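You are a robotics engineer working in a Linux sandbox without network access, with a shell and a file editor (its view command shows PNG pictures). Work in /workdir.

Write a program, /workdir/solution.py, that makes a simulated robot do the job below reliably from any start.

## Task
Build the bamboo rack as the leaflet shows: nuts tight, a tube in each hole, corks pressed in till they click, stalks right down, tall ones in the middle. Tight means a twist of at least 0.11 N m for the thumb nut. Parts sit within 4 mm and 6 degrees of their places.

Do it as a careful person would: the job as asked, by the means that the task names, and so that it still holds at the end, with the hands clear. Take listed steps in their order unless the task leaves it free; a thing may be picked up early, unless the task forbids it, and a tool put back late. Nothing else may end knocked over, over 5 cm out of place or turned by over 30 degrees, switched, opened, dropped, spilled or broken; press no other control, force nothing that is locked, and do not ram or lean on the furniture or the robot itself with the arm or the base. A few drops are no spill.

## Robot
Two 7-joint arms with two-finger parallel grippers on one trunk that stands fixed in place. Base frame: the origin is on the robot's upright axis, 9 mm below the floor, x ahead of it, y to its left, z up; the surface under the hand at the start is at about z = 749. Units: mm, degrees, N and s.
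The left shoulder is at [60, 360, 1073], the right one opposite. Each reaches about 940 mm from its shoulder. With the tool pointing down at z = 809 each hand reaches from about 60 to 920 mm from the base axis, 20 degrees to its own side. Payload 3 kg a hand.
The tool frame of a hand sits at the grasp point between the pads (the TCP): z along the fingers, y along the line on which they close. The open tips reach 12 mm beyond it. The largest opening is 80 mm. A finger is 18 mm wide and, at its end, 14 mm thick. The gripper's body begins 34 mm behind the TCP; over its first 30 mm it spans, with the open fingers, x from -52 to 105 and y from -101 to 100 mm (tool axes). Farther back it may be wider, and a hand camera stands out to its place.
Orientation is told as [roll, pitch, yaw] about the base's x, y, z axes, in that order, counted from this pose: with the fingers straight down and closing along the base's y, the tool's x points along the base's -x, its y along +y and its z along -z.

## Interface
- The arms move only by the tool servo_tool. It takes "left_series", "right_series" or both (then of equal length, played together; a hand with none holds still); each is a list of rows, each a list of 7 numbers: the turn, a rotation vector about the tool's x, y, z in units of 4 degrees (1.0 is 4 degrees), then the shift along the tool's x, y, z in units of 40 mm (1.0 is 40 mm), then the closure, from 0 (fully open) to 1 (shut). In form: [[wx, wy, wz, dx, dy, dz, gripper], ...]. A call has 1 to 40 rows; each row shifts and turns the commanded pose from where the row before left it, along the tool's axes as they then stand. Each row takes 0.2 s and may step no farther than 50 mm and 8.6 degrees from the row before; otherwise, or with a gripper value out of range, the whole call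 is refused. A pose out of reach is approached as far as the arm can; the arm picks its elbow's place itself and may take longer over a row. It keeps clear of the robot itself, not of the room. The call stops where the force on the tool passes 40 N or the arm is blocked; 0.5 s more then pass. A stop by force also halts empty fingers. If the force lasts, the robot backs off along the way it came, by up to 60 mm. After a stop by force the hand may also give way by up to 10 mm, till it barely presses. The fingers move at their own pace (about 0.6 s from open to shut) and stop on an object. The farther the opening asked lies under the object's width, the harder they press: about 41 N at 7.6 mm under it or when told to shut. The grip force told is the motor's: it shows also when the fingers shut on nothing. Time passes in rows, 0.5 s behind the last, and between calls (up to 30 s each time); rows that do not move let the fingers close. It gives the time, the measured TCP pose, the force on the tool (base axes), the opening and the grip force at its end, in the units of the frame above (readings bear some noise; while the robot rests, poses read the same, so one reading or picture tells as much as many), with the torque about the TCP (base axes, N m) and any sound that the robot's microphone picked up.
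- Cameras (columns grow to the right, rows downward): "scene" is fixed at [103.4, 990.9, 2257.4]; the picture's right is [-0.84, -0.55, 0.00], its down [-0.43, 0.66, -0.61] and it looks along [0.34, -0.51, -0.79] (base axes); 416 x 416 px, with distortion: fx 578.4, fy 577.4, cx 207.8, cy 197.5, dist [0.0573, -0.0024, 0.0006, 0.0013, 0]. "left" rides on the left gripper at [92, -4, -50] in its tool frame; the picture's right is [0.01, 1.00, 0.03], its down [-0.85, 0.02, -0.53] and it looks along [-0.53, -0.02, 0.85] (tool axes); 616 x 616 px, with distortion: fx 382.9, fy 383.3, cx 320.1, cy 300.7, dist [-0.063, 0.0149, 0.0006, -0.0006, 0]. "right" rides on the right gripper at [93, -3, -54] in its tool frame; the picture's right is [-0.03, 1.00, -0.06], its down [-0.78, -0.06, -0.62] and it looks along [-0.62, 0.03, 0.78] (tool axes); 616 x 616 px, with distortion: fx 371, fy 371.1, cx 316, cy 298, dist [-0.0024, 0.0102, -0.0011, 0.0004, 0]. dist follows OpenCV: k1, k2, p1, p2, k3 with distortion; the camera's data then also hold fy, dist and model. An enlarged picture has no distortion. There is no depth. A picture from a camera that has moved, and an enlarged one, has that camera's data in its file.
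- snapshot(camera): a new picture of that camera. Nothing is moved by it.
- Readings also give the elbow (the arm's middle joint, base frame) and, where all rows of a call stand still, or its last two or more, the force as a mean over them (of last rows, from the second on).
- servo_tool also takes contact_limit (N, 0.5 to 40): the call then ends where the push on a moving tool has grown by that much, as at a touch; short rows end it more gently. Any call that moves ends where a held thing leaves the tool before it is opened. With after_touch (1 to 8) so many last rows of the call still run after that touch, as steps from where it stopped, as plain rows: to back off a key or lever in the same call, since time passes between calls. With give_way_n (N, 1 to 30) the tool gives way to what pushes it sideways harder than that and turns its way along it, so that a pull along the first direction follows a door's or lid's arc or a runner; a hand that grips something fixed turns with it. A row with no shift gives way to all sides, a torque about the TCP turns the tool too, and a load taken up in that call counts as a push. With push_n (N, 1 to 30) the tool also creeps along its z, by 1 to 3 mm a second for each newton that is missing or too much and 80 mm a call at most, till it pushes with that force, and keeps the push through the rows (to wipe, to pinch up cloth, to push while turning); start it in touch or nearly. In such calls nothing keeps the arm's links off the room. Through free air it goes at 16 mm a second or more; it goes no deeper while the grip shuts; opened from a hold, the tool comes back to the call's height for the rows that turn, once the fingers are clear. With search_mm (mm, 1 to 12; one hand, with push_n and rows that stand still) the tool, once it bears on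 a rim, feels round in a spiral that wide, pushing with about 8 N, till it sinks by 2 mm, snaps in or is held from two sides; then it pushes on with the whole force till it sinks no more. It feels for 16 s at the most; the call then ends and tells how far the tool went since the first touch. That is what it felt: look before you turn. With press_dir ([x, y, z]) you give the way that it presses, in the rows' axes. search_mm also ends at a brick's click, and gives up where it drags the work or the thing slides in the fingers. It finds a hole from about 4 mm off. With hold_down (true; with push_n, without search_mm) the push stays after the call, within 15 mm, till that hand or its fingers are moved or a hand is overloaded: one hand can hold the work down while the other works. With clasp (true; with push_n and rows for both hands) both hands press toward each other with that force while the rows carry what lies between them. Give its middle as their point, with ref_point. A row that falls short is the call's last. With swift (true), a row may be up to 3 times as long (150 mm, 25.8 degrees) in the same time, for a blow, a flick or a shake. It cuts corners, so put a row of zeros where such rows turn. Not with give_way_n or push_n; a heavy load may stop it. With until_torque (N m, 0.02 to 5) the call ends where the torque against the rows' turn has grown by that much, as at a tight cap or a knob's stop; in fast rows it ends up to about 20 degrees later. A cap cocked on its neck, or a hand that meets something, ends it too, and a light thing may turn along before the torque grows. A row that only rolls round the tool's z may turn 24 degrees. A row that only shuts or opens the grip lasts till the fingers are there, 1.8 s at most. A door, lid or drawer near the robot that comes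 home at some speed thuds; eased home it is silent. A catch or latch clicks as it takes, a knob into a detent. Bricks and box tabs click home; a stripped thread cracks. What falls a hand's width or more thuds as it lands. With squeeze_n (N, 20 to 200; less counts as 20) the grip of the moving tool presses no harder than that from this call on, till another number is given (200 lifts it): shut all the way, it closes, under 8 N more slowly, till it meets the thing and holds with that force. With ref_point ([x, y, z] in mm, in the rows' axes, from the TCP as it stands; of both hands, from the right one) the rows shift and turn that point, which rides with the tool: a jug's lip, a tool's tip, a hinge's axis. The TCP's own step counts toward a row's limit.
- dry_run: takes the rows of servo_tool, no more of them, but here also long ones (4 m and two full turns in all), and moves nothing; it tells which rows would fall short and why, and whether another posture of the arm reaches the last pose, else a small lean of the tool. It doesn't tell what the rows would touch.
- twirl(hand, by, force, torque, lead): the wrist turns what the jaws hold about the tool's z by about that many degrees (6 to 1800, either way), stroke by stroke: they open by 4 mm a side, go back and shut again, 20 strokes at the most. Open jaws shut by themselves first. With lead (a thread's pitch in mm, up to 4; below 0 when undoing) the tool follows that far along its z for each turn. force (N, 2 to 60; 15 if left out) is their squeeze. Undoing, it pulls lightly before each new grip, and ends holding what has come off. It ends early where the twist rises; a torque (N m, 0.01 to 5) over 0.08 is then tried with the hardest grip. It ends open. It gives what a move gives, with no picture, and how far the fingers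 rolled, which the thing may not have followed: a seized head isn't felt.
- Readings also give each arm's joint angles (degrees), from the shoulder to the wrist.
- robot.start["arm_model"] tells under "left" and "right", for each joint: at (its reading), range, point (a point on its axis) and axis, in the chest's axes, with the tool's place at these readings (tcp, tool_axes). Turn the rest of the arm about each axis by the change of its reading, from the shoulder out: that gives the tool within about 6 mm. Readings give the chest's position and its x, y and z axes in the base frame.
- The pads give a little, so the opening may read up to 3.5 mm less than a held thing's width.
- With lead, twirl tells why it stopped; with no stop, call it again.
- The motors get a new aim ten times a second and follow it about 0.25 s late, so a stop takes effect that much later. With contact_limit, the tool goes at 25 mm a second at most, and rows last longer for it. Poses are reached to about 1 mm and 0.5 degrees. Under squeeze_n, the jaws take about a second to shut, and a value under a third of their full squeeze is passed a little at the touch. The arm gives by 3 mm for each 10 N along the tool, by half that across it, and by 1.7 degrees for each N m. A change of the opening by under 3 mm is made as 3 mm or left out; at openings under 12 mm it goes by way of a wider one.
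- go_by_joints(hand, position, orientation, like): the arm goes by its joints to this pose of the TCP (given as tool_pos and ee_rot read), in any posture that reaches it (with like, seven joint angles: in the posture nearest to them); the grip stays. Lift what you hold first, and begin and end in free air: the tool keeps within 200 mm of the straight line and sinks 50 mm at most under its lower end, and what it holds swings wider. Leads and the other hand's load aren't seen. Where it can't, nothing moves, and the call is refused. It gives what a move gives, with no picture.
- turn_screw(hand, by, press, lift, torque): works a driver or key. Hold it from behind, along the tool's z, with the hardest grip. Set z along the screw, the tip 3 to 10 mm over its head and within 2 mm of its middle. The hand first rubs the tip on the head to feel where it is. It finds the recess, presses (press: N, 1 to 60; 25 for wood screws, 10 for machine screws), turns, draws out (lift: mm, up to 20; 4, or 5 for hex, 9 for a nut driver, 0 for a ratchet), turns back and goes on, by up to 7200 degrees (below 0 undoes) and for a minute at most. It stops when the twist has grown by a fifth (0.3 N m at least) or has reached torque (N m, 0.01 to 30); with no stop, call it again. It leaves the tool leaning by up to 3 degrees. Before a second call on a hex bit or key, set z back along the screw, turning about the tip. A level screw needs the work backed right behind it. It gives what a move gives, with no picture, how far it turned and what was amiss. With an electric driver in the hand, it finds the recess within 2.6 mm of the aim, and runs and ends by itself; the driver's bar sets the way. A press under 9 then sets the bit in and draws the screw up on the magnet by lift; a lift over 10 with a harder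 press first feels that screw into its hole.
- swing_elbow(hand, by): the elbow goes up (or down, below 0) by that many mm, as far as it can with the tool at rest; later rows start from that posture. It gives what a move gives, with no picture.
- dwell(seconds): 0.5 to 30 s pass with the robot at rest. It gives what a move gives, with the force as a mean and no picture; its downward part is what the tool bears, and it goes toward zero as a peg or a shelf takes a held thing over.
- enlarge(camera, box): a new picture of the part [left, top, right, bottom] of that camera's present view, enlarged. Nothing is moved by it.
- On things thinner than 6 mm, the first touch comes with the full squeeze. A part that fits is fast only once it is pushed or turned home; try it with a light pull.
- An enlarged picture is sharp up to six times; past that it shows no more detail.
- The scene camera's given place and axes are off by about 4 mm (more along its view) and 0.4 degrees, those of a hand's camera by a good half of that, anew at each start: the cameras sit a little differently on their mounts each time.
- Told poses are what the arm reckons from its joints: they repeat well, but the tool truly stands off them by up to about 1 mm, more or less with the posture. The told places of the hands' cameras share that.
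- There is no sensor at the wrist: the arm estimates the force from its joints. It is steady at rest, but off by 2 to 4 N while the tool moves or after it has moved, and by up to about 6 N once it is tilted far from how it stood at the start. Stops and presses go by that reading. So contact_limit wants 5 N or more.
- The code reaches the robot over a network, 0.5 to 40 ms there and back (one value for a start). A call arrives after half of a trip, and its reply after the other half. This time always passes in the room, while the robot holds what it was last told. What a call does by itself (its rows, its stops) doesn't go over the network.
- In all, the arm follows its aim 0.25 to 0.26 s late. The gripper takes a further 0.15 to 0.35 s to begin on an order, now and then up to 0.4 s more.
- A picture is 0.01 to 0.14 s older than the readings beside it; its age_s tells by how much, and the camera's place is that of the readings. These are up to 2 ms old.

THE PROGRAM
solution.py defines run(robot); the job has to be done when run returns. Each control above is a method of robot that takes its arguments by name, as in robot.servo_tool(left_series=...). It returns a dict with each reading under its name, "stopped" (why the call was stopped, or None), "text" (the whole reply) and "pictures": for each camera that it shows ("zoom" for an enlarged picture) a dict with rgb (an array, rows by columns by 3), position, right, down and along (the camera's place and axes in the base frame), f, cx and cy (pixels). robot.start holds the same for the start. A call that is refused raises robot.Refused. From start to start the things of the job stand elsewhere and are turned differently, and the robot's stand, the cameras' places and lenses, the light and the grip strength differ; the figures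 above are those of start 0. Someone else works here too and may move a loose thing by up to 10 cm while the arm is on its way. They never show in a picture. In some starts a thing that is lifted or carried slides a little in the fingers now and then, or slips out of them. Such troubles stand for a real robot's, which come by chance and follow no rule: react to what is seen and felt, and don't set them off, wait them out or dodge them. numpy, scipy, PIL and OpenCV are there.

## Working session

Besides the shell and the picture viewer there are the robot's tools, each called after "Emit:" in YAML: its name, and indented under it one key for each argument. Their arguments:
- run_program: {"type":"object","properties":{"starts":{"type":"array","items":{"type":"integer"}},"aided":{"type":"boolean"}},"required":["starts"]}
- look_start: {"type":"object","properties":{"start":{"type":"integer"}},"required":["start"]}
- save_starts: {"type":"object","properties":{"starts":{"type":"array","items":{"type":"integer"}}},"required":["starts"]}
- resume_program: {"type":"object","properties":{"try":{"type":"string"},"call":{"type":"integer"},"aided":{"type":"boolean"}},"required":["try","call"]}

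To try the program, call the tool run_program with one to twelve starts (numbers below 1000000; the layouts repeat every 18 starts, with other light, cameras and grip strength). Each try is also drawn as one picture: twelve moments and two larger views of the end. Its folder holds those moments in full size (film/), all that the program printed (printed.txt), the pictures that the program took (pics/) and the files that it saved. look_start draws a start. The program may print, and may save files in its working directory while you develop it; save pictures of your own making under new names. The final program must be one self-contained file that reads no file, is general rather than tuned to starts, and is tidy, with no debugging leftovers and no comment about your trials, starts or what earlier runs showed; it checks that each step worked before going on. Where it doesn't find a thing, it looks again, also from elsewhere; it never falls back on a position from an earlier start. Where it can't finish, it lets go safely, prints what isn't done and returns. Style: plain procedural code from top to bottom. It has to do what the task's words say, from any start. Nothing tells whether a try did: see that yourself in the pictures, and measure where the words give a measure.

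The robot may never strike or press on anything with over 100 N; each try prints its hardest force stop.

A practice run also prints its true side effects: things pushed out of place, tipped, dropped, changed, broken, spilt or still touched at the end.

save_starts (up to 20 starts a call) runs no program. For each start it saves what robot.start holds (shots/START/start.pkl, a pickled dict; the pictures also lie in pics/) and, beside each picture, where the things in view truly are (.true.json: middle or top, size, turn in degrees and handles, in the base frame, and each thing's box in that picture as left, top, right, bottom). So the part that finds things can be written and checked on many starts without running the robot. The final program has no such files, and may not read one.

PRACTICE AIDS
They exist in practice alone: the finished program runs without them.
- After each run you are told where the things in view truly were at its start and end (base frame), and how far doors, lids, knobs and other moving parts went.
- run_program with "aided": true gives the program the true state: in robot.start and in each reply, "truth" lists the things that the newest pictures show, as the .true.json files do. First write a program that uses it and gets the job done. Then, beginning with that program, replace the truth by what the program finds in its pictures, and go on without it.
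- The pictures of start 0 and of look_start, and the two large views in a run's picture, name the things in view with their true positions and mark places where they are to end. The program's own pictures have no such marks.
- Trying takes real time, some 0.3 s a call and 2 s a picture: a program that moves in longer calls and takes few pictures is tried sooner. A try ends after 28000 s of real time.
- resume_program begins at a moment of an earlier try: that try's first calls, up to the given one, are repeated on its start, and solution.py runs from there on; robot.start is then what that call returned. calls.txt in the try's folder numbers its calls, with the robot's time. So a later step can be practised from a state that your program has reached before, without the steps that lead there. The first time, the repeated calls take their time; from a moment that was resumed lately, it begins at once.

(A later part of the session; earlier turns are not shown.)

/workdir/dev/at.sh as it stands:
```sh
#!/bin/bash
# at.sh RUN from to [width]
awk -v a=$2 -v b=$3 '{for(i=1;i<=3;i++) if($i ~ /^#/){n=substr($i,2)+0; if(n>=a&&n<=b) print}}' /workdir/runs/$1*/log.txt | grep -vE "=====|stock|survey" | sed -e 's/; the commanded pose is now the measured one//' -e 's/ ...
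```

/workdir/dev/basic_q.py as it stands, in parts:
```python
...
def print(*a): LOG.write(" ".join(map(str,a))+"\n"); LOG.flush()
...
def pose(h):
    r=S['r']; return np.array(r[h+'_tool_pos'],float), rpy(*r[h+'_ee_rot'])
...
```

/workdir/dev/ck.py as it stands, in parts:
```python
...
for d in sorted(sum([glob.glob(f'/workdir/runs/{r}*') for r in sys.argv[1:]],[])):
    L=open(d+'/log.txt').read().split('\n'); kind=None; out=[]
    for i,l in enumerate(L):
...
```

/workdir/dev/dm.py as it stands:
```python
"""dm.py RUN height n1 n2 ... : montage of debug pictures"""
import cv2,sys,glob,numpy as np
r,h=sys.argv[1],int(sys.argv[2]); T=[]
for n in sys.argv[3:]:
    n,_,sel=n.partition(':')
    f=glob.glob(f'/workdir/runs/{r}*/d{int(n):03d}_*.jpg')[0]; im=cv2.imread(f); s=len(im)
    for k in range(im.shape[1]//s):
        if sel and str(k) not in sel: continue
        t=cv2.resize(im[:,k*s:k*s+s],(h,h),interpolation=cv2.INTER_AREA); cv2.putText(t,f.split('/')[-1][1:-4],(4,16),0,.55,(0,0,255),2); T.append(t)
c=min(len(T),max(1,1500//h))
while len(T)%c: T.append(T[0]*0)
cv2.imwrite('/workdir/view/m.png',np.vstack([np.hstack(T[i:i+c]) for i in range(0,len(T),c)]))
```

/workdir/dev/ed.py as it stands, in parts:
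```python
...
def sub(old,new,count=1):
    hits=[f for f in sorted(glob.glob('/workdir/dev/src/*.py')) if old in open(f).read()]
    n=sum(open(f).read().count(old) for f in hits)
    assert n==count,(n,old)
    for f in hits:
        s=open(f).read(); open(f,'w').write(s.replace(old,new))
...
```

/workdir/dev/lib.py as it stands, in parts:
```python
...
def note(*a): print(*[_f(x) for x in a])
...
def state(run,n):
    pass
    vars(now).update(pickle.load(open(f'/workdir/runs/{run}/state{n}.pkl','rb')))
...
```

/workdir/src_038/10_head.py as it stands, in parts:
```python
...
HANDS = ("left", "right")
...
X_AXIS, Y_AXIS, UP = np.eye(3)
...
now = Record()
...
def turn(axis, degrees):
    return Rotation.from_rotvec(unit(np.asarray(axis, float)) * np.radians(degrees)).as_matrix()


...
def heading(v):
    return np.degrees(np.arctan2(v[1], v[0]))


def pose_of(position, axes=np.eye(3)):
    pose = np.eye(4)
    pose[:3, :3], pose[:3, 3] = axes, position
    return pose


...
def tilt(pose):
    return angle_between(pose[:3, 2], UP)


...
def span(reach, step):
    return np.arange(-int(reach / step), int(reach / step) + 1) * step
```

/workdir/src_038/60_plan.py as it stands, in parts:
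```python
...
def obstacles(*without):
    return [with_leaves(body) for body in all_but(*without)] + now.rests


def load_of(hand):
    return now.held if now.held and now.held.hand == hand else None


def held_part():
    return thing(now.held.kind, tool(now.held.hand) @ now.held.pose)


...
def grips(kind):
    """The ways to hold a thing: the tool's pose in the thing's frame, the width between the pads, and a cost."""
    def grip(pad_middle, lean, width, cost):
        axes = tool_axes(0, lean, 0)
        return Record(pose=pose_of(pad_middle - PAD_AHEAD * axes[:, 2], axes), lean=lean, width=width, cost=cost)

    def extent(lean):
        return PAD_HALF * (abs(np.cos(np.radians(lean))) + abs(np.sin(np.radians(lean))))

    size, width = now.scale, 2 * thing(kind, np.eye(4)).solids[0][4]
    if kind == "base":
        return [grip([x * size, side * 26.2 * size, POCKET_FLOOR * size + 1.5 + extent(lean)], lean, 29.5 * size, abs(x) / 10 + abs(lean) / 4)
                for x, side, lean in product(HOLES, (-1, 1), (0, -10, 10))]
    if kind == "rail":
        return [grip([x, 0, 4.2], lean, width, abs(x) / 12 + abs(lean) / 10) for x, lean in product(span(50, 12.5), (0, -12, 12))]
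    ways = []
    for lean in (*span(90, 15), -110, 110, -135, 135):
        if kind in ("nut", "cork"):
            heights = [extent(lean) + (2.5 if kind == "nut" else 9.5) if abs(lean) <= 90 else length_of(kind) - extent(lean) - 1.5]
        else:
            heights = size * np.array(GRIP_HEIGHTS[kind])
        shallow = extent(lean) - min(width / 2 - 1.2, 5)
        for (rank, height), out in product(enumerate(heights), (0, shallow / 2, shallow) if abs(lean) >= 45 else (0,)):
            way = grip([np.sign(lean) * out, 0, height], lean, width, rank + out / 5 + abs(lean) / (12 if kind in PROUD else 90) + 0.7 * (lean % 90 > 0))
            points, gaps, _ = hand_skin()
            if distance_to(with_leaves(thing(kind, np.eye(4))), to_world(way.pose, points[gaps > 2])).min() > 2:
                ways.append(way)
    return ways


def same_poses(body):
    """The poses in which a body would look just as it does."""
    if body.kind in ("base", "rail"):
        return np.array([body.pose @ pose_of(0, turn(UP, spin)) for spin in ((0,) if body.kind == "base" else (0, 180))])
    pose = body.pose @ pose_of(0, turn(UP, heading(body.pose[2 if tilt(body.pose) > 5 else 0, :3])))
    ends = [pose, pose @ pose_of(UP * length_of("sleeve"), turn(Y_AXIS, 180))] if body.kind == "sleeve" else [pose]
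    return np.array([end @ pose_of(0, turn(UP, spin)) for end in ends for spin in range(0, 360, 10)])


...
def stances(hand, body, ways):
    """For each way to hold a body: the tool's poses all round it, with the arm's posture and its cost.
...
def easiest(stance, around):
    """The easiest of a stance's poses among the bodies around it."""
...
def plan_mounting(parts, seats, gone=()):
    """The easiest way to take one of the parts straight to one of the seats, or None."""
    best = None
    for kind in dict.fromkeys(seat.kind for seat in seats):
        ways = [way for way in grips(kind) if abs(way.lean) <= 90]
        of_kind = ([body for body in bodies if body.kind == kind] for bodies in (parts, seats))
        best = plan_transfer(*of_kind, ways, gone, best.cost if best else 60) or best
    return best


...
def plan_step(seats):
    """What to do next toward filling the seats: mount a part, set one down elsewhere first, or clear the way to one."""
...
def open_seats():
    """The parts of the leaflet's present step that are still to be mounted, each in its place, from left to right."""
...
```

```bash
cd /workdir; ls runs/039_start97 | head -60; dev/at.sh 039_start97 90 150 260 | head -50; cat dev/lib.py
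```

```text
calls.txt
d001.pkl
d001_survey.jpg
d002.pkl
d002_pick.jpg
d003.pkl
d003_pick.jpg
d004.pkl
d004_align.jpg
d005.pkl
d005_check.jpg
d006.pkl
d006_pick.jpg
d007.pkl
d007_align.jpg
d008.pkl
d008_check.jpg
d009.pkl
d009_pick.jpg
d010.pkl
d010_check.jpg
d011.pkl
d011_stock.jpg
d012.pkl
d012_stock.jpg
d013.pkl
d013_stock.jpg
d014.pkl
d014_stock.jpg
d015.pkl
d015_stock.jpg
d016.pkl
d016_stock.jpg
d017.pkl
d017_stock.jpg
d018.pkl
d018_stock.jpg
d019.pkl
d019_stock.jpg
film
film.png
log.txt
pics
printed.txt
solution.py
state0.pkl
state106.pkl
state146.pkl
state188.pkl
state228.pkl
state270.pkl
state312.pkl
state352.pkl
state394.pkl
state436.pkl
state46.pkl
state56.pkl
state77.pkl
state98.pkl
#90  r 11 [] -> [569.8 -239 1012.4] e[-0.8 -0.2 -0.6] F[-1.5 0.3 2.9] w80.0 
#91  r 4 [] -> [571.2 -238.7 1012.2] e[0.6 0.1 -0.8] F[-0.9 0.8 2.8] w80.0 
#92 registered True 0.91 [0 0]
#92 measured 0.9 [-0.01 0.65 -0.09 -0.08 -1.24 -0] rack 0.91 [0.03 0.11 0.26 -0.04] host 0.91 
#92 pic 7 align
#92 error [-0.69 0.04 -12.8 0.02 0.3 -0]
#93  l 2 [] -> [660.4 -81.1 885.1] e[0.7 -0.3 0.3] F[-0.6 -2.8 -0.5] w13.9 
#94  l 23 [[CL 9]] -> [660.5 -81.2 807.6] e[0.8 -0.4 1.1] F[-0.9 1.1 2.8] w13.3 
#94 inserted [0.76 -0.43 -0.07 -0 -0.01 0]
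#95  l 2 [] -> [660.5 -81.3 806.8] e[0.8 -0.5 0.3] F[0.1 0.5 0.8] w28.2 
#96  l 4 [] -> [660.1 -81.1 861.9] e[-0 -0.1 0.1] F[0.1 0.5 -1.5] w28.2 
#98 registered True 0.78 [0.5 -0.5]
#98 in place [sleeve -112.5 21] 0.88 [-0.34 0.22 0.27 0 -0.12 -0]
#98 pic 8 check
#98 plan rail left lean 0 [12.5 0 7.4] pick <[615.6 348.9 768.1] z[0 0 -1] x110> 57.9 7.23 put <[636.6 20.3 822] z[0 0 -1] x103> 57.9 7.48 True
#99  l 14 [] -> [614.2 348.3 873.5] e[-1.4 -0.6 0.4] F[0.8 -0.6 0] w28.2 
#100  l 4 [] -> [615 349.9 823.3] e[-0.6 1 0.2] F[0 -1.3 1.1] w58.3 
#101 sighted rail 0.91 [-0.27 -0.44 0.16 -0 0 0]
#101 pic 9 pick
#102  l 2 [] -> [615.3 348.7 803.4] e[-0 0.3 0.1] F[-1 -1.6 -0.2] w58.3 
#103  l 10 [[CL 8]] -> [615.3 348.3 768] e[-0 -0.2 -0.3] F[0.3 -1.6 0.7] w58.3 
#104  l 2 [[squeeze_n 200]] -> [615.2 348.3 768.1] e[-0.1 -0.1 -0.1] F[0.2 -1.6 0.9] w43.7 
#105  l 5 [] -> [615.4 348 816.3] e[0.2 -0.3 0.2] F[-1.6 1.3 -0.6] w43.7 
#106  l 26 [] -> [615.2 347.8 856.4] e[-21.4 327.5 -34.9] F[-0.5 -2.1 -1.7] w0.0 st 4: the held thing left the tool
#106 SETBACK the rail slipped out
#107  l 13 [] -> [380.3 520 1149.2] e[0.3 0 -0.8] F[0 -1.3 -0.9] w0.0 
#108  l 4 [] -> [380.3 520 1150.4] e[0.3 0 0.4] F[-0.4 -2.2 0.2] w0.0 
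#109  r 11 [] -> [623.7 59.8 1031.2] e[1.1 0.2 -1.2] F[0.1 -0.5 1.6] w80.0 
#110  r 4 [] -> [623.2 59.6 1032.3] e[0.6 -0 -0.1] F[-0.8 0.7 1.2] w80.0 
#112  r 5 [] -> [679 -62.3 1054.6] e[0.5 -0.9 -0.4] F[-0.4 0.9 0.9] w80.0 
#113  r 4 [] -> [678.9 -61 1054.9] e[0.4 0.4 -0.1] F[-0.8 0.5 0.1] w80.0 
#115  r 13 [] -> [667.2 -104.9 1042.2] e[0.3 0.2 -0] F[-0.7 0.6 1.8] w80.0 
#116  r 4 [] -> [667.1 -104.8 1041.8] e[0.2 0.3 -0.4] F[-0.7 0.4 2.4] w80.0 
#118  r 9 [] -> [574.3 -230.4 1041.8] e[-0.2 -0 -0.3] F[0.7 0.5 2] w80.0 
#119  r 4 [] -> [574.3 -230.3 1042] e[-0.2 0.1 -0.1] F[0.1 1.1 1.9] w80.0 
#121  r 6 [] -> [728 -284.3 1053.4] e[0.7 0.5 -0.6] F[0.9 0.1 1.3] w80.0 
#122  r 4 [] -> [727.4 -285.1 1053.8] e[0.1 -0.3 -0.2] F[-0.3 1.1 0.8] w80.0 
#124  r 13 [] -> [730.1 -351.2 1041.6] e[-0.6 0.1 0.8] F[0.1 -0.2 1.6] w80.0 
#125  r 4 [] -> [731 -351.9 1040.6] e[0.3 -0.6 -0.2] F[-0.3 0.4 1.8] w80.0 
#127  r 13 [] -> [379.9 -520.5 1149.1] e[-0.1 -0.5 -0.9] F[1.5 -1 0.9] w80.0 
#128  r 4 [] -> [380.1 -520.3 1150.6] e[0.1 -0.3 0.6] F[-0.5 -0.1 0.6] w80.0 
#129  l 16 [] -> [620.4 64 1032.3] e[0.1 -0.9 -0.1] F[-0.6 -1.8 1.1] w0.0 
#130  l 4 [] -> [620 65.5 1033.1] e[-0.3 0.6 0.7] F[-0.1 -1.8 -1.8] w79.4 
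#132  l 5 [] -> [709.9 163.8 1055.2] e[-0.8 0.3 0.3] F[1.1 -1.3 -0.6] w79.4 
#133  l 4 [] -> [711.2 163.7 1054.7] e[0.5 0.2 -0.2] F[1.1 -1 0.2] w79.4 
#135  l 13 [] -> [663.4 226.8 1041.5] e[-0.2 0.3 0.5] F[0.6 -0.8 0.4] w79.4 
#136  l 4 [] -> [663.7 226.8 1040.2] e[0.1 0.3 -0.8] F[0.8 -1.1 0.3] w79.4 
#138  l 9 [] -> [572.1 355.3 1041.3] e[-0.2 0.4 0.5] F[-1 -1.5 -0.7] w79.4 
#139  l 4 [] -> [572.2 355.1 1041.4] e[-0.1 0.2 0.6] F[-1.2 -1.5 -1.1] w79.4 
#141  l 6 [] -> [723.7 402.5 1055.2] e[-0.9 0.1 1.1] F[0 -2.9 0.2] w79.4 
import glob,pickle,os,sys,time,json
os.environ.setdefault('OMP_NUM_THREADS','1'); os.environ.setdefault('OPENBLAS_NUM_THREADS','1')
for _f in sorted(glob.glob('/workdir/dev/src/*.py')): exec(compile(open(_f).read(),_f,'exec'))
now.vain=[]; now.setbacks=0; now.chance=np.random.default_rng(0)
np.set_printoptions(precision=2,suppress=True,linewidth=170)
NAMES={'rack base':'base','brass sleeve':'sleeve','tube rail':'rail','glass tube':'tube','short bamboo stalk':'short stalk','tall bamboo stalk':'tall stalk','thumb nut':'nut','cork':'cork'}
def load(s,tags=('first','survey')):
    A=pickle.load(open(f'/workdir/data/{s}/pics.pkl','rb'))
    now.scale=1.0; now.camera_error={h:np.eye(4) for h in HANDS}
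    def hands(p):
        if 'read' not in p: return [gripper(pose_of(*p['tool']),80)]
        return [gripper(pose_of(p['read'][h+'_tool_pos'],tool_axes(*p['read'][h+'_ee_rot'])),80) for h in HANDS]
    V=[make_view(p,p['cam'],hands(p)) for p in A if p['tag'] in ('first','survey')]
    f=f'/workdir/data/{s}/cal2.pkl'
    if os.path.exists(f):
        poses,now.camera_error,pts=pickle.load(open(f,'rb'))
        for v,p in zip(V,poses): v.pose=p
    else:
        pts=calibrate(V); pickle.dump(([v.pose for v in V],now.camera_error,pts),open(f,'wb'))
    if 'geo' in tags: V=[make_view(p,p['cam'],hands(p)) for p in A if p['tag']=='geo' and 'box' in p]
    T=[dict(t,kind=NAMES[t['name']]) for t in A[0]['truth']]
    return V,pts,T
def draw(view,bodies,k=1,col=(255,0,255),spacing=None,im=None):
    if im is None: im=cv2.resize(view.rgb,None,fx=k,fy=k,interpolation=cv2.INTER_CUBIC)
    for b in bodies:
        sp=spacing or max(.5,5*pixel_size(view,b.pose[:3,3])/k)
        P,_=shown_edges(view,[b],sp,[o for o in bodies if o is not b])
        for u in project(view,P): cv2.circle(im,(int(((u[0]+.5)*k-.5)*8),int(((u[1]+.5)*k-.5)*8)),5,col,-1,cv2.LINE_AA,3)
    return im
def sheet(ims,cols,size=None,out='/workdir/view/m.png',tags=None):
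    c=[]
    for i,im in enumerate(ims):
        im=np.ascontiguousarray(im[::-1,::-1])
        if size: im=cv2.resize(im,(size,size),interpolation=cv2.INTER_AREA)
        if tags: cv2.putText(im,str(tags[i]),(4,16),0,.5,(255,0,0),2)
        c.append(im)
    while len(c)%cols: c.append(0*c[0])
    cv2.imwrite(out,np.vstack([np.hstack(c[i:i+cols]) for i in range(0,len(c),cols)])[...,::-1])
def cmp(found,T):
    out=[]
    for b in found:
        m=middle_of(b); c=[t for t in T if t['kind']==b.kind]
        t=min(c,key=lambda t:np.linalg.norm(np.array(t['centre'])-m)) if c else None
        e=np.linalg.norm(np.array(t['centre'])-m) if t else 99
        out.append('%s%.2f/%s%s'%(b.kind[0] if 'stalk' in b.kind else '',b.score,'%.1f'%e if e<20 else '?' if b.kind=='cork' else 'XXX',' t%d'%tilt(b.pose) if tilt(b.pose)>3 else ''))
    return ', '.join(out)
def fixed(s):
    V,pts,T=load(s); f=f'/workdir/data/{s}/fixed.pkl'; c=np.array(T[0]['centre'],float)
    if not os.path.exists(f):
        base=find_boards('base',V,c,(100,100),[T[0]['foot_top_z'][0]],True)[0]; now.scale=base.scale; now.table=base.pose[2,3]
        L=c+[0,290,0];R=c+[0,-290,0]; L[0]=R[0]=730
        rail=find_boards('rail',V,L,(200,200),[now.table+18],True)[0]; now.scale=rail.scale
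        sc=find_mat('tube holder',V,L)+find_mat('stalk holder',V,R)
        pickle.dump((now.scale,now.table,[(b.kind,b.pose) for b in [base,rail]+sc]),open(f,'wb'))
    now.scale,now.table,B=pickle.load(open(f,'rb')); B=[thing(*b) for b in B]; now.base=B[0]; B+=find_leaflet(pts,V); now.scenery=B[2:]
    return V,pts,T,B,np.array([730,c[1],0])
exec(open('/workdir/dev/debug.py').read().split('def note')[0].replace('open("log.txt", "w")','None'))
def note(*a): print(*[_f(x) for x in a])
def show(*a): pass
def checkpoint(*a): pass
def state(run,n):
    pass
    vars(now).update(pickle.load(open(f'/workdir/runs/{run}/state{n}.pkl','rb')))
def shot(run,n):
    d=pickle.load(open(f'/workdir/runs/{run}/d{n:03d}.pkl','rb')); vars(now).update(d['state']); V=[]
    for v in d['views']:
        w=make_view(dict(rgb=cv2.imdecode(v['jpg'],1),f=v['f'],cx=v['centre'][0],cy=v['centre'][1],right=X_AXIS,down=Y_AXIS,along=UP,position=UP),v['hand'],v['hands']); w.pose=v['pose']; V.append(w)
    return V,d['bodies']
COL={'base':(150,90,40),'rail':(190,110,70),'sleeve':(220,170,0),'nut':(255,0,0),'tube':(0,170,200),'cork':(200,0,200),'short stalk':(0,200,0),'tall stalk':(0,110,0),'mat':(215,215,225),'leaflet':(170,170,170),'hand':(0,0,255)}
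def topview(extra=(),k=0.7,title=''):
    y0=now.scenery[0].pose[1,3]-290; im=np.full((int(620*k),int(1000*k),3),255,np.uint8)
    px=lambda P:np.int32(np.c_[(y0+500-P[:,1])*k,(1040-P[:,0])*k])
    for b in sorted(obstacles(),key=lambda b:b.kind!='mat')+list(extra):
        for s in b.solids:
            h=cv2.convexHull(px(to_world(b.pose,surface([s],5)))); c=COL.get(b.kind,(90,90,90))
            if b.kind in('hand','leaflet') or 'holder' in b.kind or any(b is e for e in extra): cv2.polylines(im,[h],True,c,1)
            else: cv2.fillPoly(im,[h],c)
    a=np.radians(np.arange(-80,80,2))
    for h in HANDS: cv2.polylines(im,[px(shoulder(h)[:2]+790*np.c_[np.cos(a),np.sin(a)])],False,(255,150,150),1)
    cv2.polylines(im,[px(to_world(now.table_edge,[[0,-700,0],[0,700,0]]))],False,(0,0,0),1)
    cv2.putText(im,str(title),(4,20),0,.7,(0,0,0),2); return im[::-1,::-1]
fmt=_f
def raw(run,n=14):
    "survey views of a run as the robot gave them"
    state(run,0); fs=[f for f in sorted(glob.glob(f'/workdir/runs/{run}/pics/*.png')) if '/000_' not in f and 'zoom' not in f][:n]; V=[]
    for f in fs:
        p=json.load(open(f[:-4]+'.json')); p['rgb']=cv2.imread(f)[...,::-1].copy(); h='left' if 'left' in f else 'right'
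        cam=pose_of(p['position'],Rotation.from_matrix(np.c_[p["right"],p["down"],p["along"]]).as_matrix())
        V.append(make_view(p,h,[gripper(cam@inverse(now.camera[h]),80)]))
    return V
```

```bash
cd /workdir/dev; python3 dm.py 039_start97 616 11:2,3; cat > _t.py <<'E'
exec(open('lib.py').read())
state('039_start97',146)
r=[p for p in now.parts if p.kind=='rail'][0]
print(r.pose, r.score, tilt(r.pose), now.table, now.scale)
print([ (b.pose, b.solids) for b in now.rests])
seats=open_seats()
for hand in HANDS:
    for st in stances(hand,r,grips('rail')):
        print(hand, st.way.lean, st.way.pose[:3,3], easiest(st,obstacles(r)).cost)
E
python3 _t.py
```

```text
[[ -0.38  -0.87  -0.32 602.25]
 [  0.93  -0.35  -0.13 356.68]
 [ -0.    -0.34   0.94 758.05]
 [  0.     0.     0.     1.  ]] 0.9264146509448549 19.873173184400862 742.4307570922931 1.0370188116189412
[(array([[  0.38,   0.92,   0.  , 643.58],
       [ -0.92,   0.38,   0.  , 377.06],
       [  0.  ,   0.  ,   1.  , 741.16],
       [  0.  ,   0.  ,   0.  ,   1.  ]]), [(False, np.float64(-51.85094058094706), np.float64(-18.66633860914094), np.float64(7.259131681332589), np.float64(22.814413855616706), np.float64(0.0), np.float64(18.14782920333147)), (False, np.float64(51.85094058094706), np.float64(-18.66633860914094), np.float64(7.259131681332589), np.float64(22.814413855616706), np.float64(0.0), np.float64(18.14782920333147)), (True, np.float64(-35.258639595044), np.float64(-93.33169304570471), np.float64(6.222112869713647), np.float64(6.222112869713647), np.float64(0.0), np.float64(25.40696088466406)), (True, np.float64(35.258639595044), np.float64(-93.33169304570471), np.float64(6.222112869713647), np.float64(6.222112869713647), np.float64(0.0), np.float64(25.40696088466406))])]
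left 0 [-50.    0.    7.4] inf
left -12 [-50.67   0.     7.33] inf
left 12 [-49.33   0.     7.33] inf
left 0 [-37.5   0.    7.4] inf
left -12 [-38.17   0.     7.33] inf
left 12 [-36.83   0.     7.33] inf
left 0 [-25.    0.    7.4] inf
left -12 [-25.67   0.     7.33] inf
left 12 [-24.33   0.     7.33] inf
left 0 [-12.5   0.    7.4] inf
left -12 [-13.17   0.     7.33] inf
left 12 [-11.83   0.     7.33] inf
left 0 [0.  0.  7.4] inf
left -12 [-0.67  0.    7.33] inf
left 12 [0.67 0.   7.33] inf
left 0 [12.5  0.   7.4] inf
left -12 [11.83  0.    7.33] inf
left 12 [13.17  0.    7.33] inf
left 0 [25.   0.   7.4] inf
left -12 [24.33  0.    7.33] inf
left 12 [25.67  0.    7.33] inf
left 0 [37.5  0.   7.4] inf
left -12 [36.83  0.    7.33] inf
left 12 [38.17  0.    7.33] inf
left 0 [50.   0.   7.4] inf
left -12 [49.33  0.    7.33] inf
left 12 [50.67  0.    7.33] inf
```

View /workdir/view/m.png

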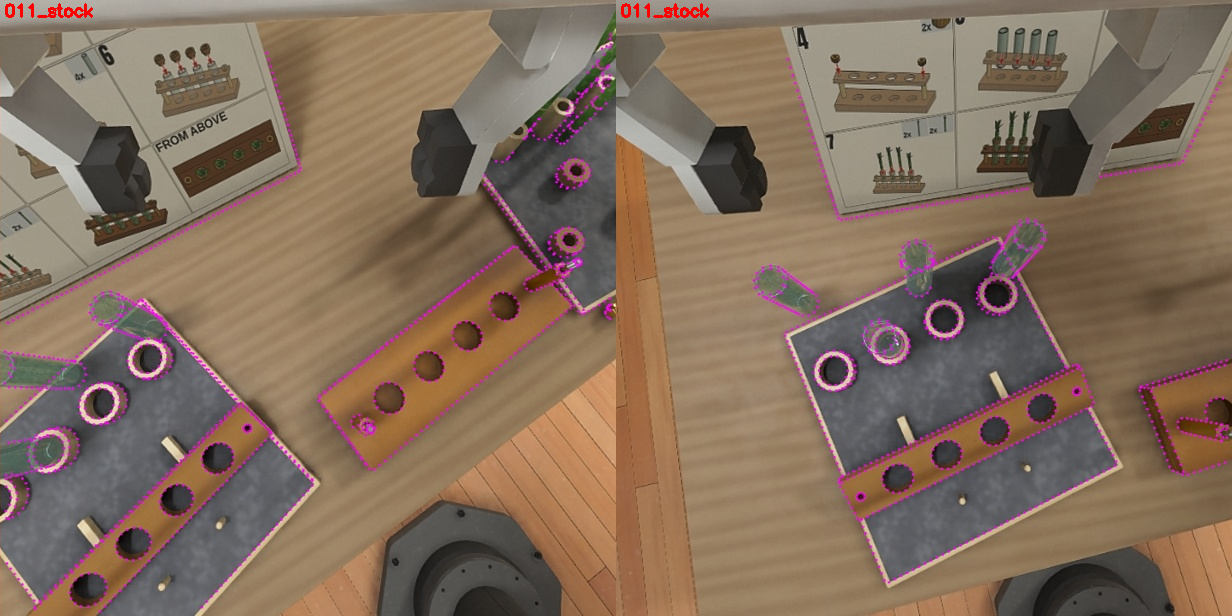

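```bash
cd /workdir/dev; cat build.py debug.py ed.py; cat an.py; ls
```

```text
"""build.py [final] [stop=N] [resume=RUN:CALL] [exp=file] [keep=0]"""
import sys,glob,re
A=dict(a.split('=') if '=' in a else (a,1) for a in sys.argv[1:])
s=''.join(open(f).read() for f in sorted(glob.glob('/workdir/dev/src/*.py')))
if 'final' in A:
    s=''.join(l for l in s.splitlines(True) if not re.match(r'\s*(note|show|checkpoint)\(',l))
else:
    s+=open('/workdir/dev/debug.py').read()+f"STOP={A.get('stop')}\nKEEP={A.get('keep',1)}\nEXPERIMENT=None\n"
    if 'resume' in A:
        r,c=A['resume'].split(':'); s+=f"RESUME=({c},{open(f'/workdir/runs/{r}/state{c}.pkl','rb').read()!r})\n"
    else: s+="RESUME=None\n"
    if 'fast' in A: s+='def tighten(step): pass\n'
    if 'exp' in A: s+=open(A['exp']).read()
compile(s,'solution.py','exec'); open('/workdir/solution.py','w').write(s); print(s.count('\n'),'lines')

# ================= development aids (not part of the final program)
import pickle, time, traceback, os
_LOG = open("log.txt", "w"); _T0 = time.time(); _N = [0, 0]
def _f(v):
    if isinstance(v, np.ndarray) and v.shape == (4, 4):
        e = Rotation.from_matrix(v[:3, :3]).as_matrix()
        return "<%s z%s x%s>" % (_f(v[:3, 3]), _f(np.round(e[:, 2], 2) + 0), int(heading(e[:, 0])))
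    if isinstance(v, (list, tuple, np.ndarray)): return "[" + " ".join(_f(x) for x in v) + "]"
    if isinstance(v, (float, np.floating)): return ("%.2f" % v if abs(v) < 10 else "%.1f" % v).rstrip("0").rstrip(".")
    return str(v)
def note(*a):
    _LOG.write("%4d %5.0f #%d " % (time.time() - _T0, getattr(now, "read", {}).get("time_s", 0), _N[0]) + " ".join(_f(x) for x in a) + "\n"); _LOG.flush()
def show(tag, views, bodies):
    ims = []
    for view in views:
        im = view.rgb.copy()
        for b in bodies:
            P, _ = shown_edges(view, [b], max(.5, 6 * pixel_size(view, b.pose[:3, 3])), [o for o in bodies if o is not b])
            for u in project(view, P): cv2.circle(im, (int(u[0] * 8), int(u[1] * 8)), 5, (255, 0, 255), -1, cv2.LINE_AA, 3)
        ims.append(im[::-1, ::-1])
    _N[1] += 1
    cv2.imwrite("d%03d_%s.jpg" % (_N[1], tag), np.hstack(ims)[..., ::-1]); note("pic", _N[1], tag)
    if KEEP: pickle.dump(dict(scale=now.scale, views=[dict(jpg=cv2.imencode(".jpg", v.rgb, [1, 97, cv2.IMWRITE_JPEG_SAMPLING_FACTOR, cv2.IMWRITE_JPEG_SAMPLING_FACTOR_444])[1], pose=v.pose, f=v.f, centre=v.centre, hand=v.hand, hands=v.hands) for v in views], bodies=bodies, state=_state()), open("d%03d.pkl" % _N[1], "wb"))
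def _state():
    s = {k: v for k, v in vars(now).items() if k != "robot"}
    s["read"] = {k: v for k, v in s["read"].items() if k != "pictures"}
    s["lens"] = {h: Record(f=v.f, centre=v.centre, size=v.size, pose=v.pose) for h, v in s["lens"].items()}
    return s
class _Stop(BaseException): pass
def checkpoint(*a):
    note("=====", *a); pickle.dump(_state(), open("state%d.pkl" % _N[0], "wb"))
    if STOP is not None and len(now.mounted) >= STOP: raise _Stop
class _Robot:
    def __init__(s, r): s.r = r; s.start = r.start; s.Refused = r.Refused
    def __getattr__(s, name):
        def f(**k):
            try: r = getattr(s.r, name)(**k)
            except s.r.Refused as e: _N[0] += 1; note("REFUSED", name, e); raise
            _N[0] += 1
            if name not in ("snapshot", "enlarge"):
                h = k.get("hand") or ("left" if "left_series" in k else "right")
                extra = [l for l in r["text"].split("\n") if l and not l.startswith(("left_", "right_", "chest", "time_s")) and "joints allow" not in l and "stops so far" not in l]
                _LOG.write("     %5.0f #%d . %s %s %s %s -> %s F%s w%s %s\n" % (r.get("time_s", 0), _N[0], name[:5], h[0], len(k.get(h + "_series", [])), _f([(a, b) for a, b in k.items() if "series" not in a and a != "hand"]), _f(r.get(h + "_tool_pos")) + " e" + _f(np.round(r[h + "_tool_pos"] - now.aim[h][:3, 3], 1)), _f(r.get(h + "_contact_force")), r.get(h + "_grip_width"), " | ".join(extra).replace("the force on the tool changed by as much as was asked; the commanded pose now lies on the row's line, as far along as the tool got", "CONTACT")))
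            if "truth" in r and getattr(now, "unfastened", None) and now.unfastened[0] == "nut":
                T = r["truth"]; T = T["things"] if isinstance(T, dict) else T
                _LOG.write("       TRUTH " + " ".join("%s %s y%s" % (t["name"][-4:], _f(t["centre"]), t["yaw"]) for t in T if t["name"] in ("thumb nut", "rack base")) + "\n")
            return r
        return f
_run = run
def run(robot):
    try:
        if RESUME:
            vars(now).update(vain=[], setbacks=0, chance=np.random.default_rng(0)); vars(now).update(pickle.loads(RESUME[1])); _N[0] = RESUME[0]; now.robot = _Robot(robot); now.read.update(robot.start)
            (EXPERIMENT or build)()
        else: _run(_Robot(robot))
    except _Stop: pass
    except Exception: note(traceback.format_exc()); print("CRASH", traceback.format_exc()[-600:])
    note("END")
import glob
def sub(old,new,count=1):
    hits=[f for f in sorted(glob.glob('/workdir/dev/src/*.py')) if old in open(f).read()]
    n=sum(open(f).read().count(old) for f in hits)
    assert n==count,(n,old)
    for f in hits:
        s=open(f).read(); open(f,'w').write(s.replace(old,new))
def fn(name,new):
    import re
    for f in sorted(glob.glob('/workdir/dev/src/*.py')):
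        s=open(f).read(); m=re.search(r'^def %s\(.*?(?=^\n\n|\Z)'%name,s,re.S|re.M)
        if m:
            end=m.end()+(2 if not new.strip() else 0)
            open(f,'w').write(s[:m.start()]+(new.strip('\n')+'\n' if new.strip() else '')+s[end:]); return
    raise KeyError(name)
"""an.py RUN : only the lines of sm.py with something unusual, plus the nuts' twists"""
import sys,subprocess,re
for l in subprocess.run(['python3','/workdir/dev/sm.py',sys.argv[1]],capture_output=True,text=True).stdout.split('\n'):
    if not l: continue
    if l.startswith('=='): print('\n'+l[:36],end=' '); 
    if l.startswith('END'): print('\n '+l,end=''); continue
    k=re.sub(r'<snap #\d+>|\[survey 29\]|\[slid [^\]]*\]','',l)
    odd='[' in k or '<' in k or 'slid' in k or len(re.findall(r' i-?\d',k))>3 or (' cork ' in l and 'snap' not in l and 'RELAY' not in l) or any(float(x)<0.42 for x in re.findall(r' [smpT](-?\d\.\d+)',k)) or 'Error' in l or 'File' in l
    if odd: print('\n '+re.sub(r' T0\.[5-9]\d(\([^)]*\))?| ~','',l)[:420],end='')
    elif ' nut ' in l: print(' q('+' '.join(x[2:] for x in re.findall(r'q(-?\d\.\d+)',l))+')',end='')
print()
_e.py
_t.py
an.py
at.sh
ba.py
basic.py
basic_q.py
build.py
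ck.py
debug.py
dm.py
ed.py
geo.py
handrect.py
lg.sh
lib.py
mont.py
sheet.py
showtruth.py
sm.py
src
t1.py
t10.py
t11.py
t12.py
t13.py
t14.py
t2.py
t3.py
t4.py
t5.py
t6.py
t7.py
t8.py
t9.py
tops.py
x1.py
x2.py
x3.py
x4.py
x5.py
```

```bash
cd /workdir; grep -H "slipped out\|slid in the" runs/0[23]*/log.txt | grep -v "03[3-7]_" | sed 's/runs\///; s/\/log.txt//' | cut -c1-80; nproc; free -g | head -2
```

```text
022_start24: 136   130 #63 SETBACK the sleeve slipped out
022_start29:1000   767 #422 SETBACK the tall stalk slipped out
024_start38: 725   554 #209 SETBACK the nut slipped out
024_start52: 679   515 #197 SETBACK the nut slipped out
024_start52: 749   592 #245 SETBACK the nut slipped out
029_start43:1200   880 #318 SETBACK the tube slipped out
029_start43:1847  1454 #652 SETBACK the tall stalk slipped out
030_start67:1871  1333 #687 SETBACK the tall stalk slipped out
032_start72:1330   888 #353 SETBACK the tube slipped out
032_start72:1402   966 #400 SETBACK the tube slipped out
032_start78:1607  1137 #517 SETBACK the tall stalk slipped out
038_start73: 190   178 #87 SETBACK the sleeve slipped out
038_start80:1330  1194 #519 SETBACK the tall stalk slipped out
038_start81: 227   234 #118 SETBACK the rail slipped out
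038_start81: 959   846 #321 SETBACK the tube slipped out
039_start106:1823  1235 #517 SETBACK the short stalk slipped out
039_start97: 361   198 #106 SETBACK the rail slipped out
2
               total        used        free      shared  buff/cache   available
Mem:               3           0           3           0           0           3
```

```bash
cd /workdir/dev; cat > _e.py <<'E'
from ed import *
sub('''        return [grip([x, 0, 4.2], lean, width, abs(x) / 12 + abs(lean) / 10) for x, lean in product(span(50, 12.5), (0, -12, 12))]
''','''        return [grip([x, 0, z], lean, width, abs(x) / 12 + abs(lean) / 10 + (z > 5))
                for x, lean in product((*span(50, 12.5), -80, 80), (0, -12, 12)) for z in (4.2, extent(lean) + 1.5)]
''')
sub('''    """The poses in which a body would look just as it does."""
    if body.kind in ("base", "rail"):
        return np.array([body.pose @ pose_of(0, turn(UP, spin)) for spin in ((0,) if body.kind == "base" else (0, 180))])
''','''    """The poses in which a body would be just the same to the jaws. These take a canted rail as if it were level."""
    if body.kind in ("base", "rail"):
        pose = body.pose @ pose_of(UP * 4.2, turn(X_AXIS, -cant(body))) @ pose_of(-UP * 4.2)
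        return np.array([pose @ pose_of(0, turn(UP, spin)) for spin in ((0,) if body.kind == "base" else (0, 180))])
''')
sub('''def same_poses(body):''','''def cant(body):
    """How far a rail is rolled about its length."""
    return heading(body.pose[2, [2, 1]]) if body.kind == "rail" else 0


def same_poses(body):''')
sub('''        of_kind = ([body for body in bodies if body.kind == kind] for bodies in (parts, seats))''','''        of_kind = ([body for body in bodies if body.kind == kind and abs(cant(body)) < 4] for bodies in (parts, seats))''')
E
python3 _e.py; cat > _t.py <<'E'
exec(open('lib.py').read())
state('039_start97',146)
t=time.time(); plan=plan_step(open_seats()); print(time.time()-t)
note("plan", plan.pick.body.kind, plan.hand, "lean", plan.grip.lean, plan.grip.pose[:3, 3], "pick", plan.pick.pose, plan.pick.width, plan.pick.cost, "put", plan.put.pose, plan.put.width, plan.put.cost, hasattr(plan.put.body, "step"))
E
python3 _t.py
cat > sab.py <<'E'

_follow = follow; _SAB = Record(rng=None, last=None, count=Counter())
def follow(hand, poses, width=None, pace=44, rest=1, **options):
    if pace == 20 and rest == 0 and load_of(hand) and now.held is not _SAB.last and now.held.kind != "base" and len(poses) > 1:
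        _SAB.last = now.held; kind = now.held.kind.split()[-1]
        _SAB.rng = _SAB.rng or np.random.default_rng(int(abs(now.lens["left"].f * 1000)) + SEED)
        if _SAB.rng.random() < DROP.get(kind, 0) and _SAB.count[len(now.mounted)] < 1:
            _SAB.count[len(now.mounted)] += 1
            k = 0 if _SAB.rng.random() < 0.25 else int(_SAB.rng.integers(0, len(poses)))
            if k: _follow(hand, poses[:k], pace=20, rest=0)
            note("SABOTAGE", kind, k, len(poses), held_part().pose)
            _follow(hand, poses[k:k + 1], now.held.width + 8, pace=20, rest=2)
            _follow(hand, poses[k + 1:k + 2], pace=20)
            return _follow(hand, [], 0, rest=2)
    return _follow(hand, poses, width, pace, rest, **options)
E
(cat sab.py; echo 'SEED=0; DROP={"rail":1}') > _x.py; python3 build.py fast stop=3 exp=_x.py
```

```text
1.3859057426452637
plan rail left lean 0 [12.5 0 13.5] pick <[605.6 344.6 771.3] z[0 0 -1] x112> 57.9 8.41 put <[766.2 110.2 755.9] z[0 0 -1] x120> 57.9 12.3 False
2094 lines
```

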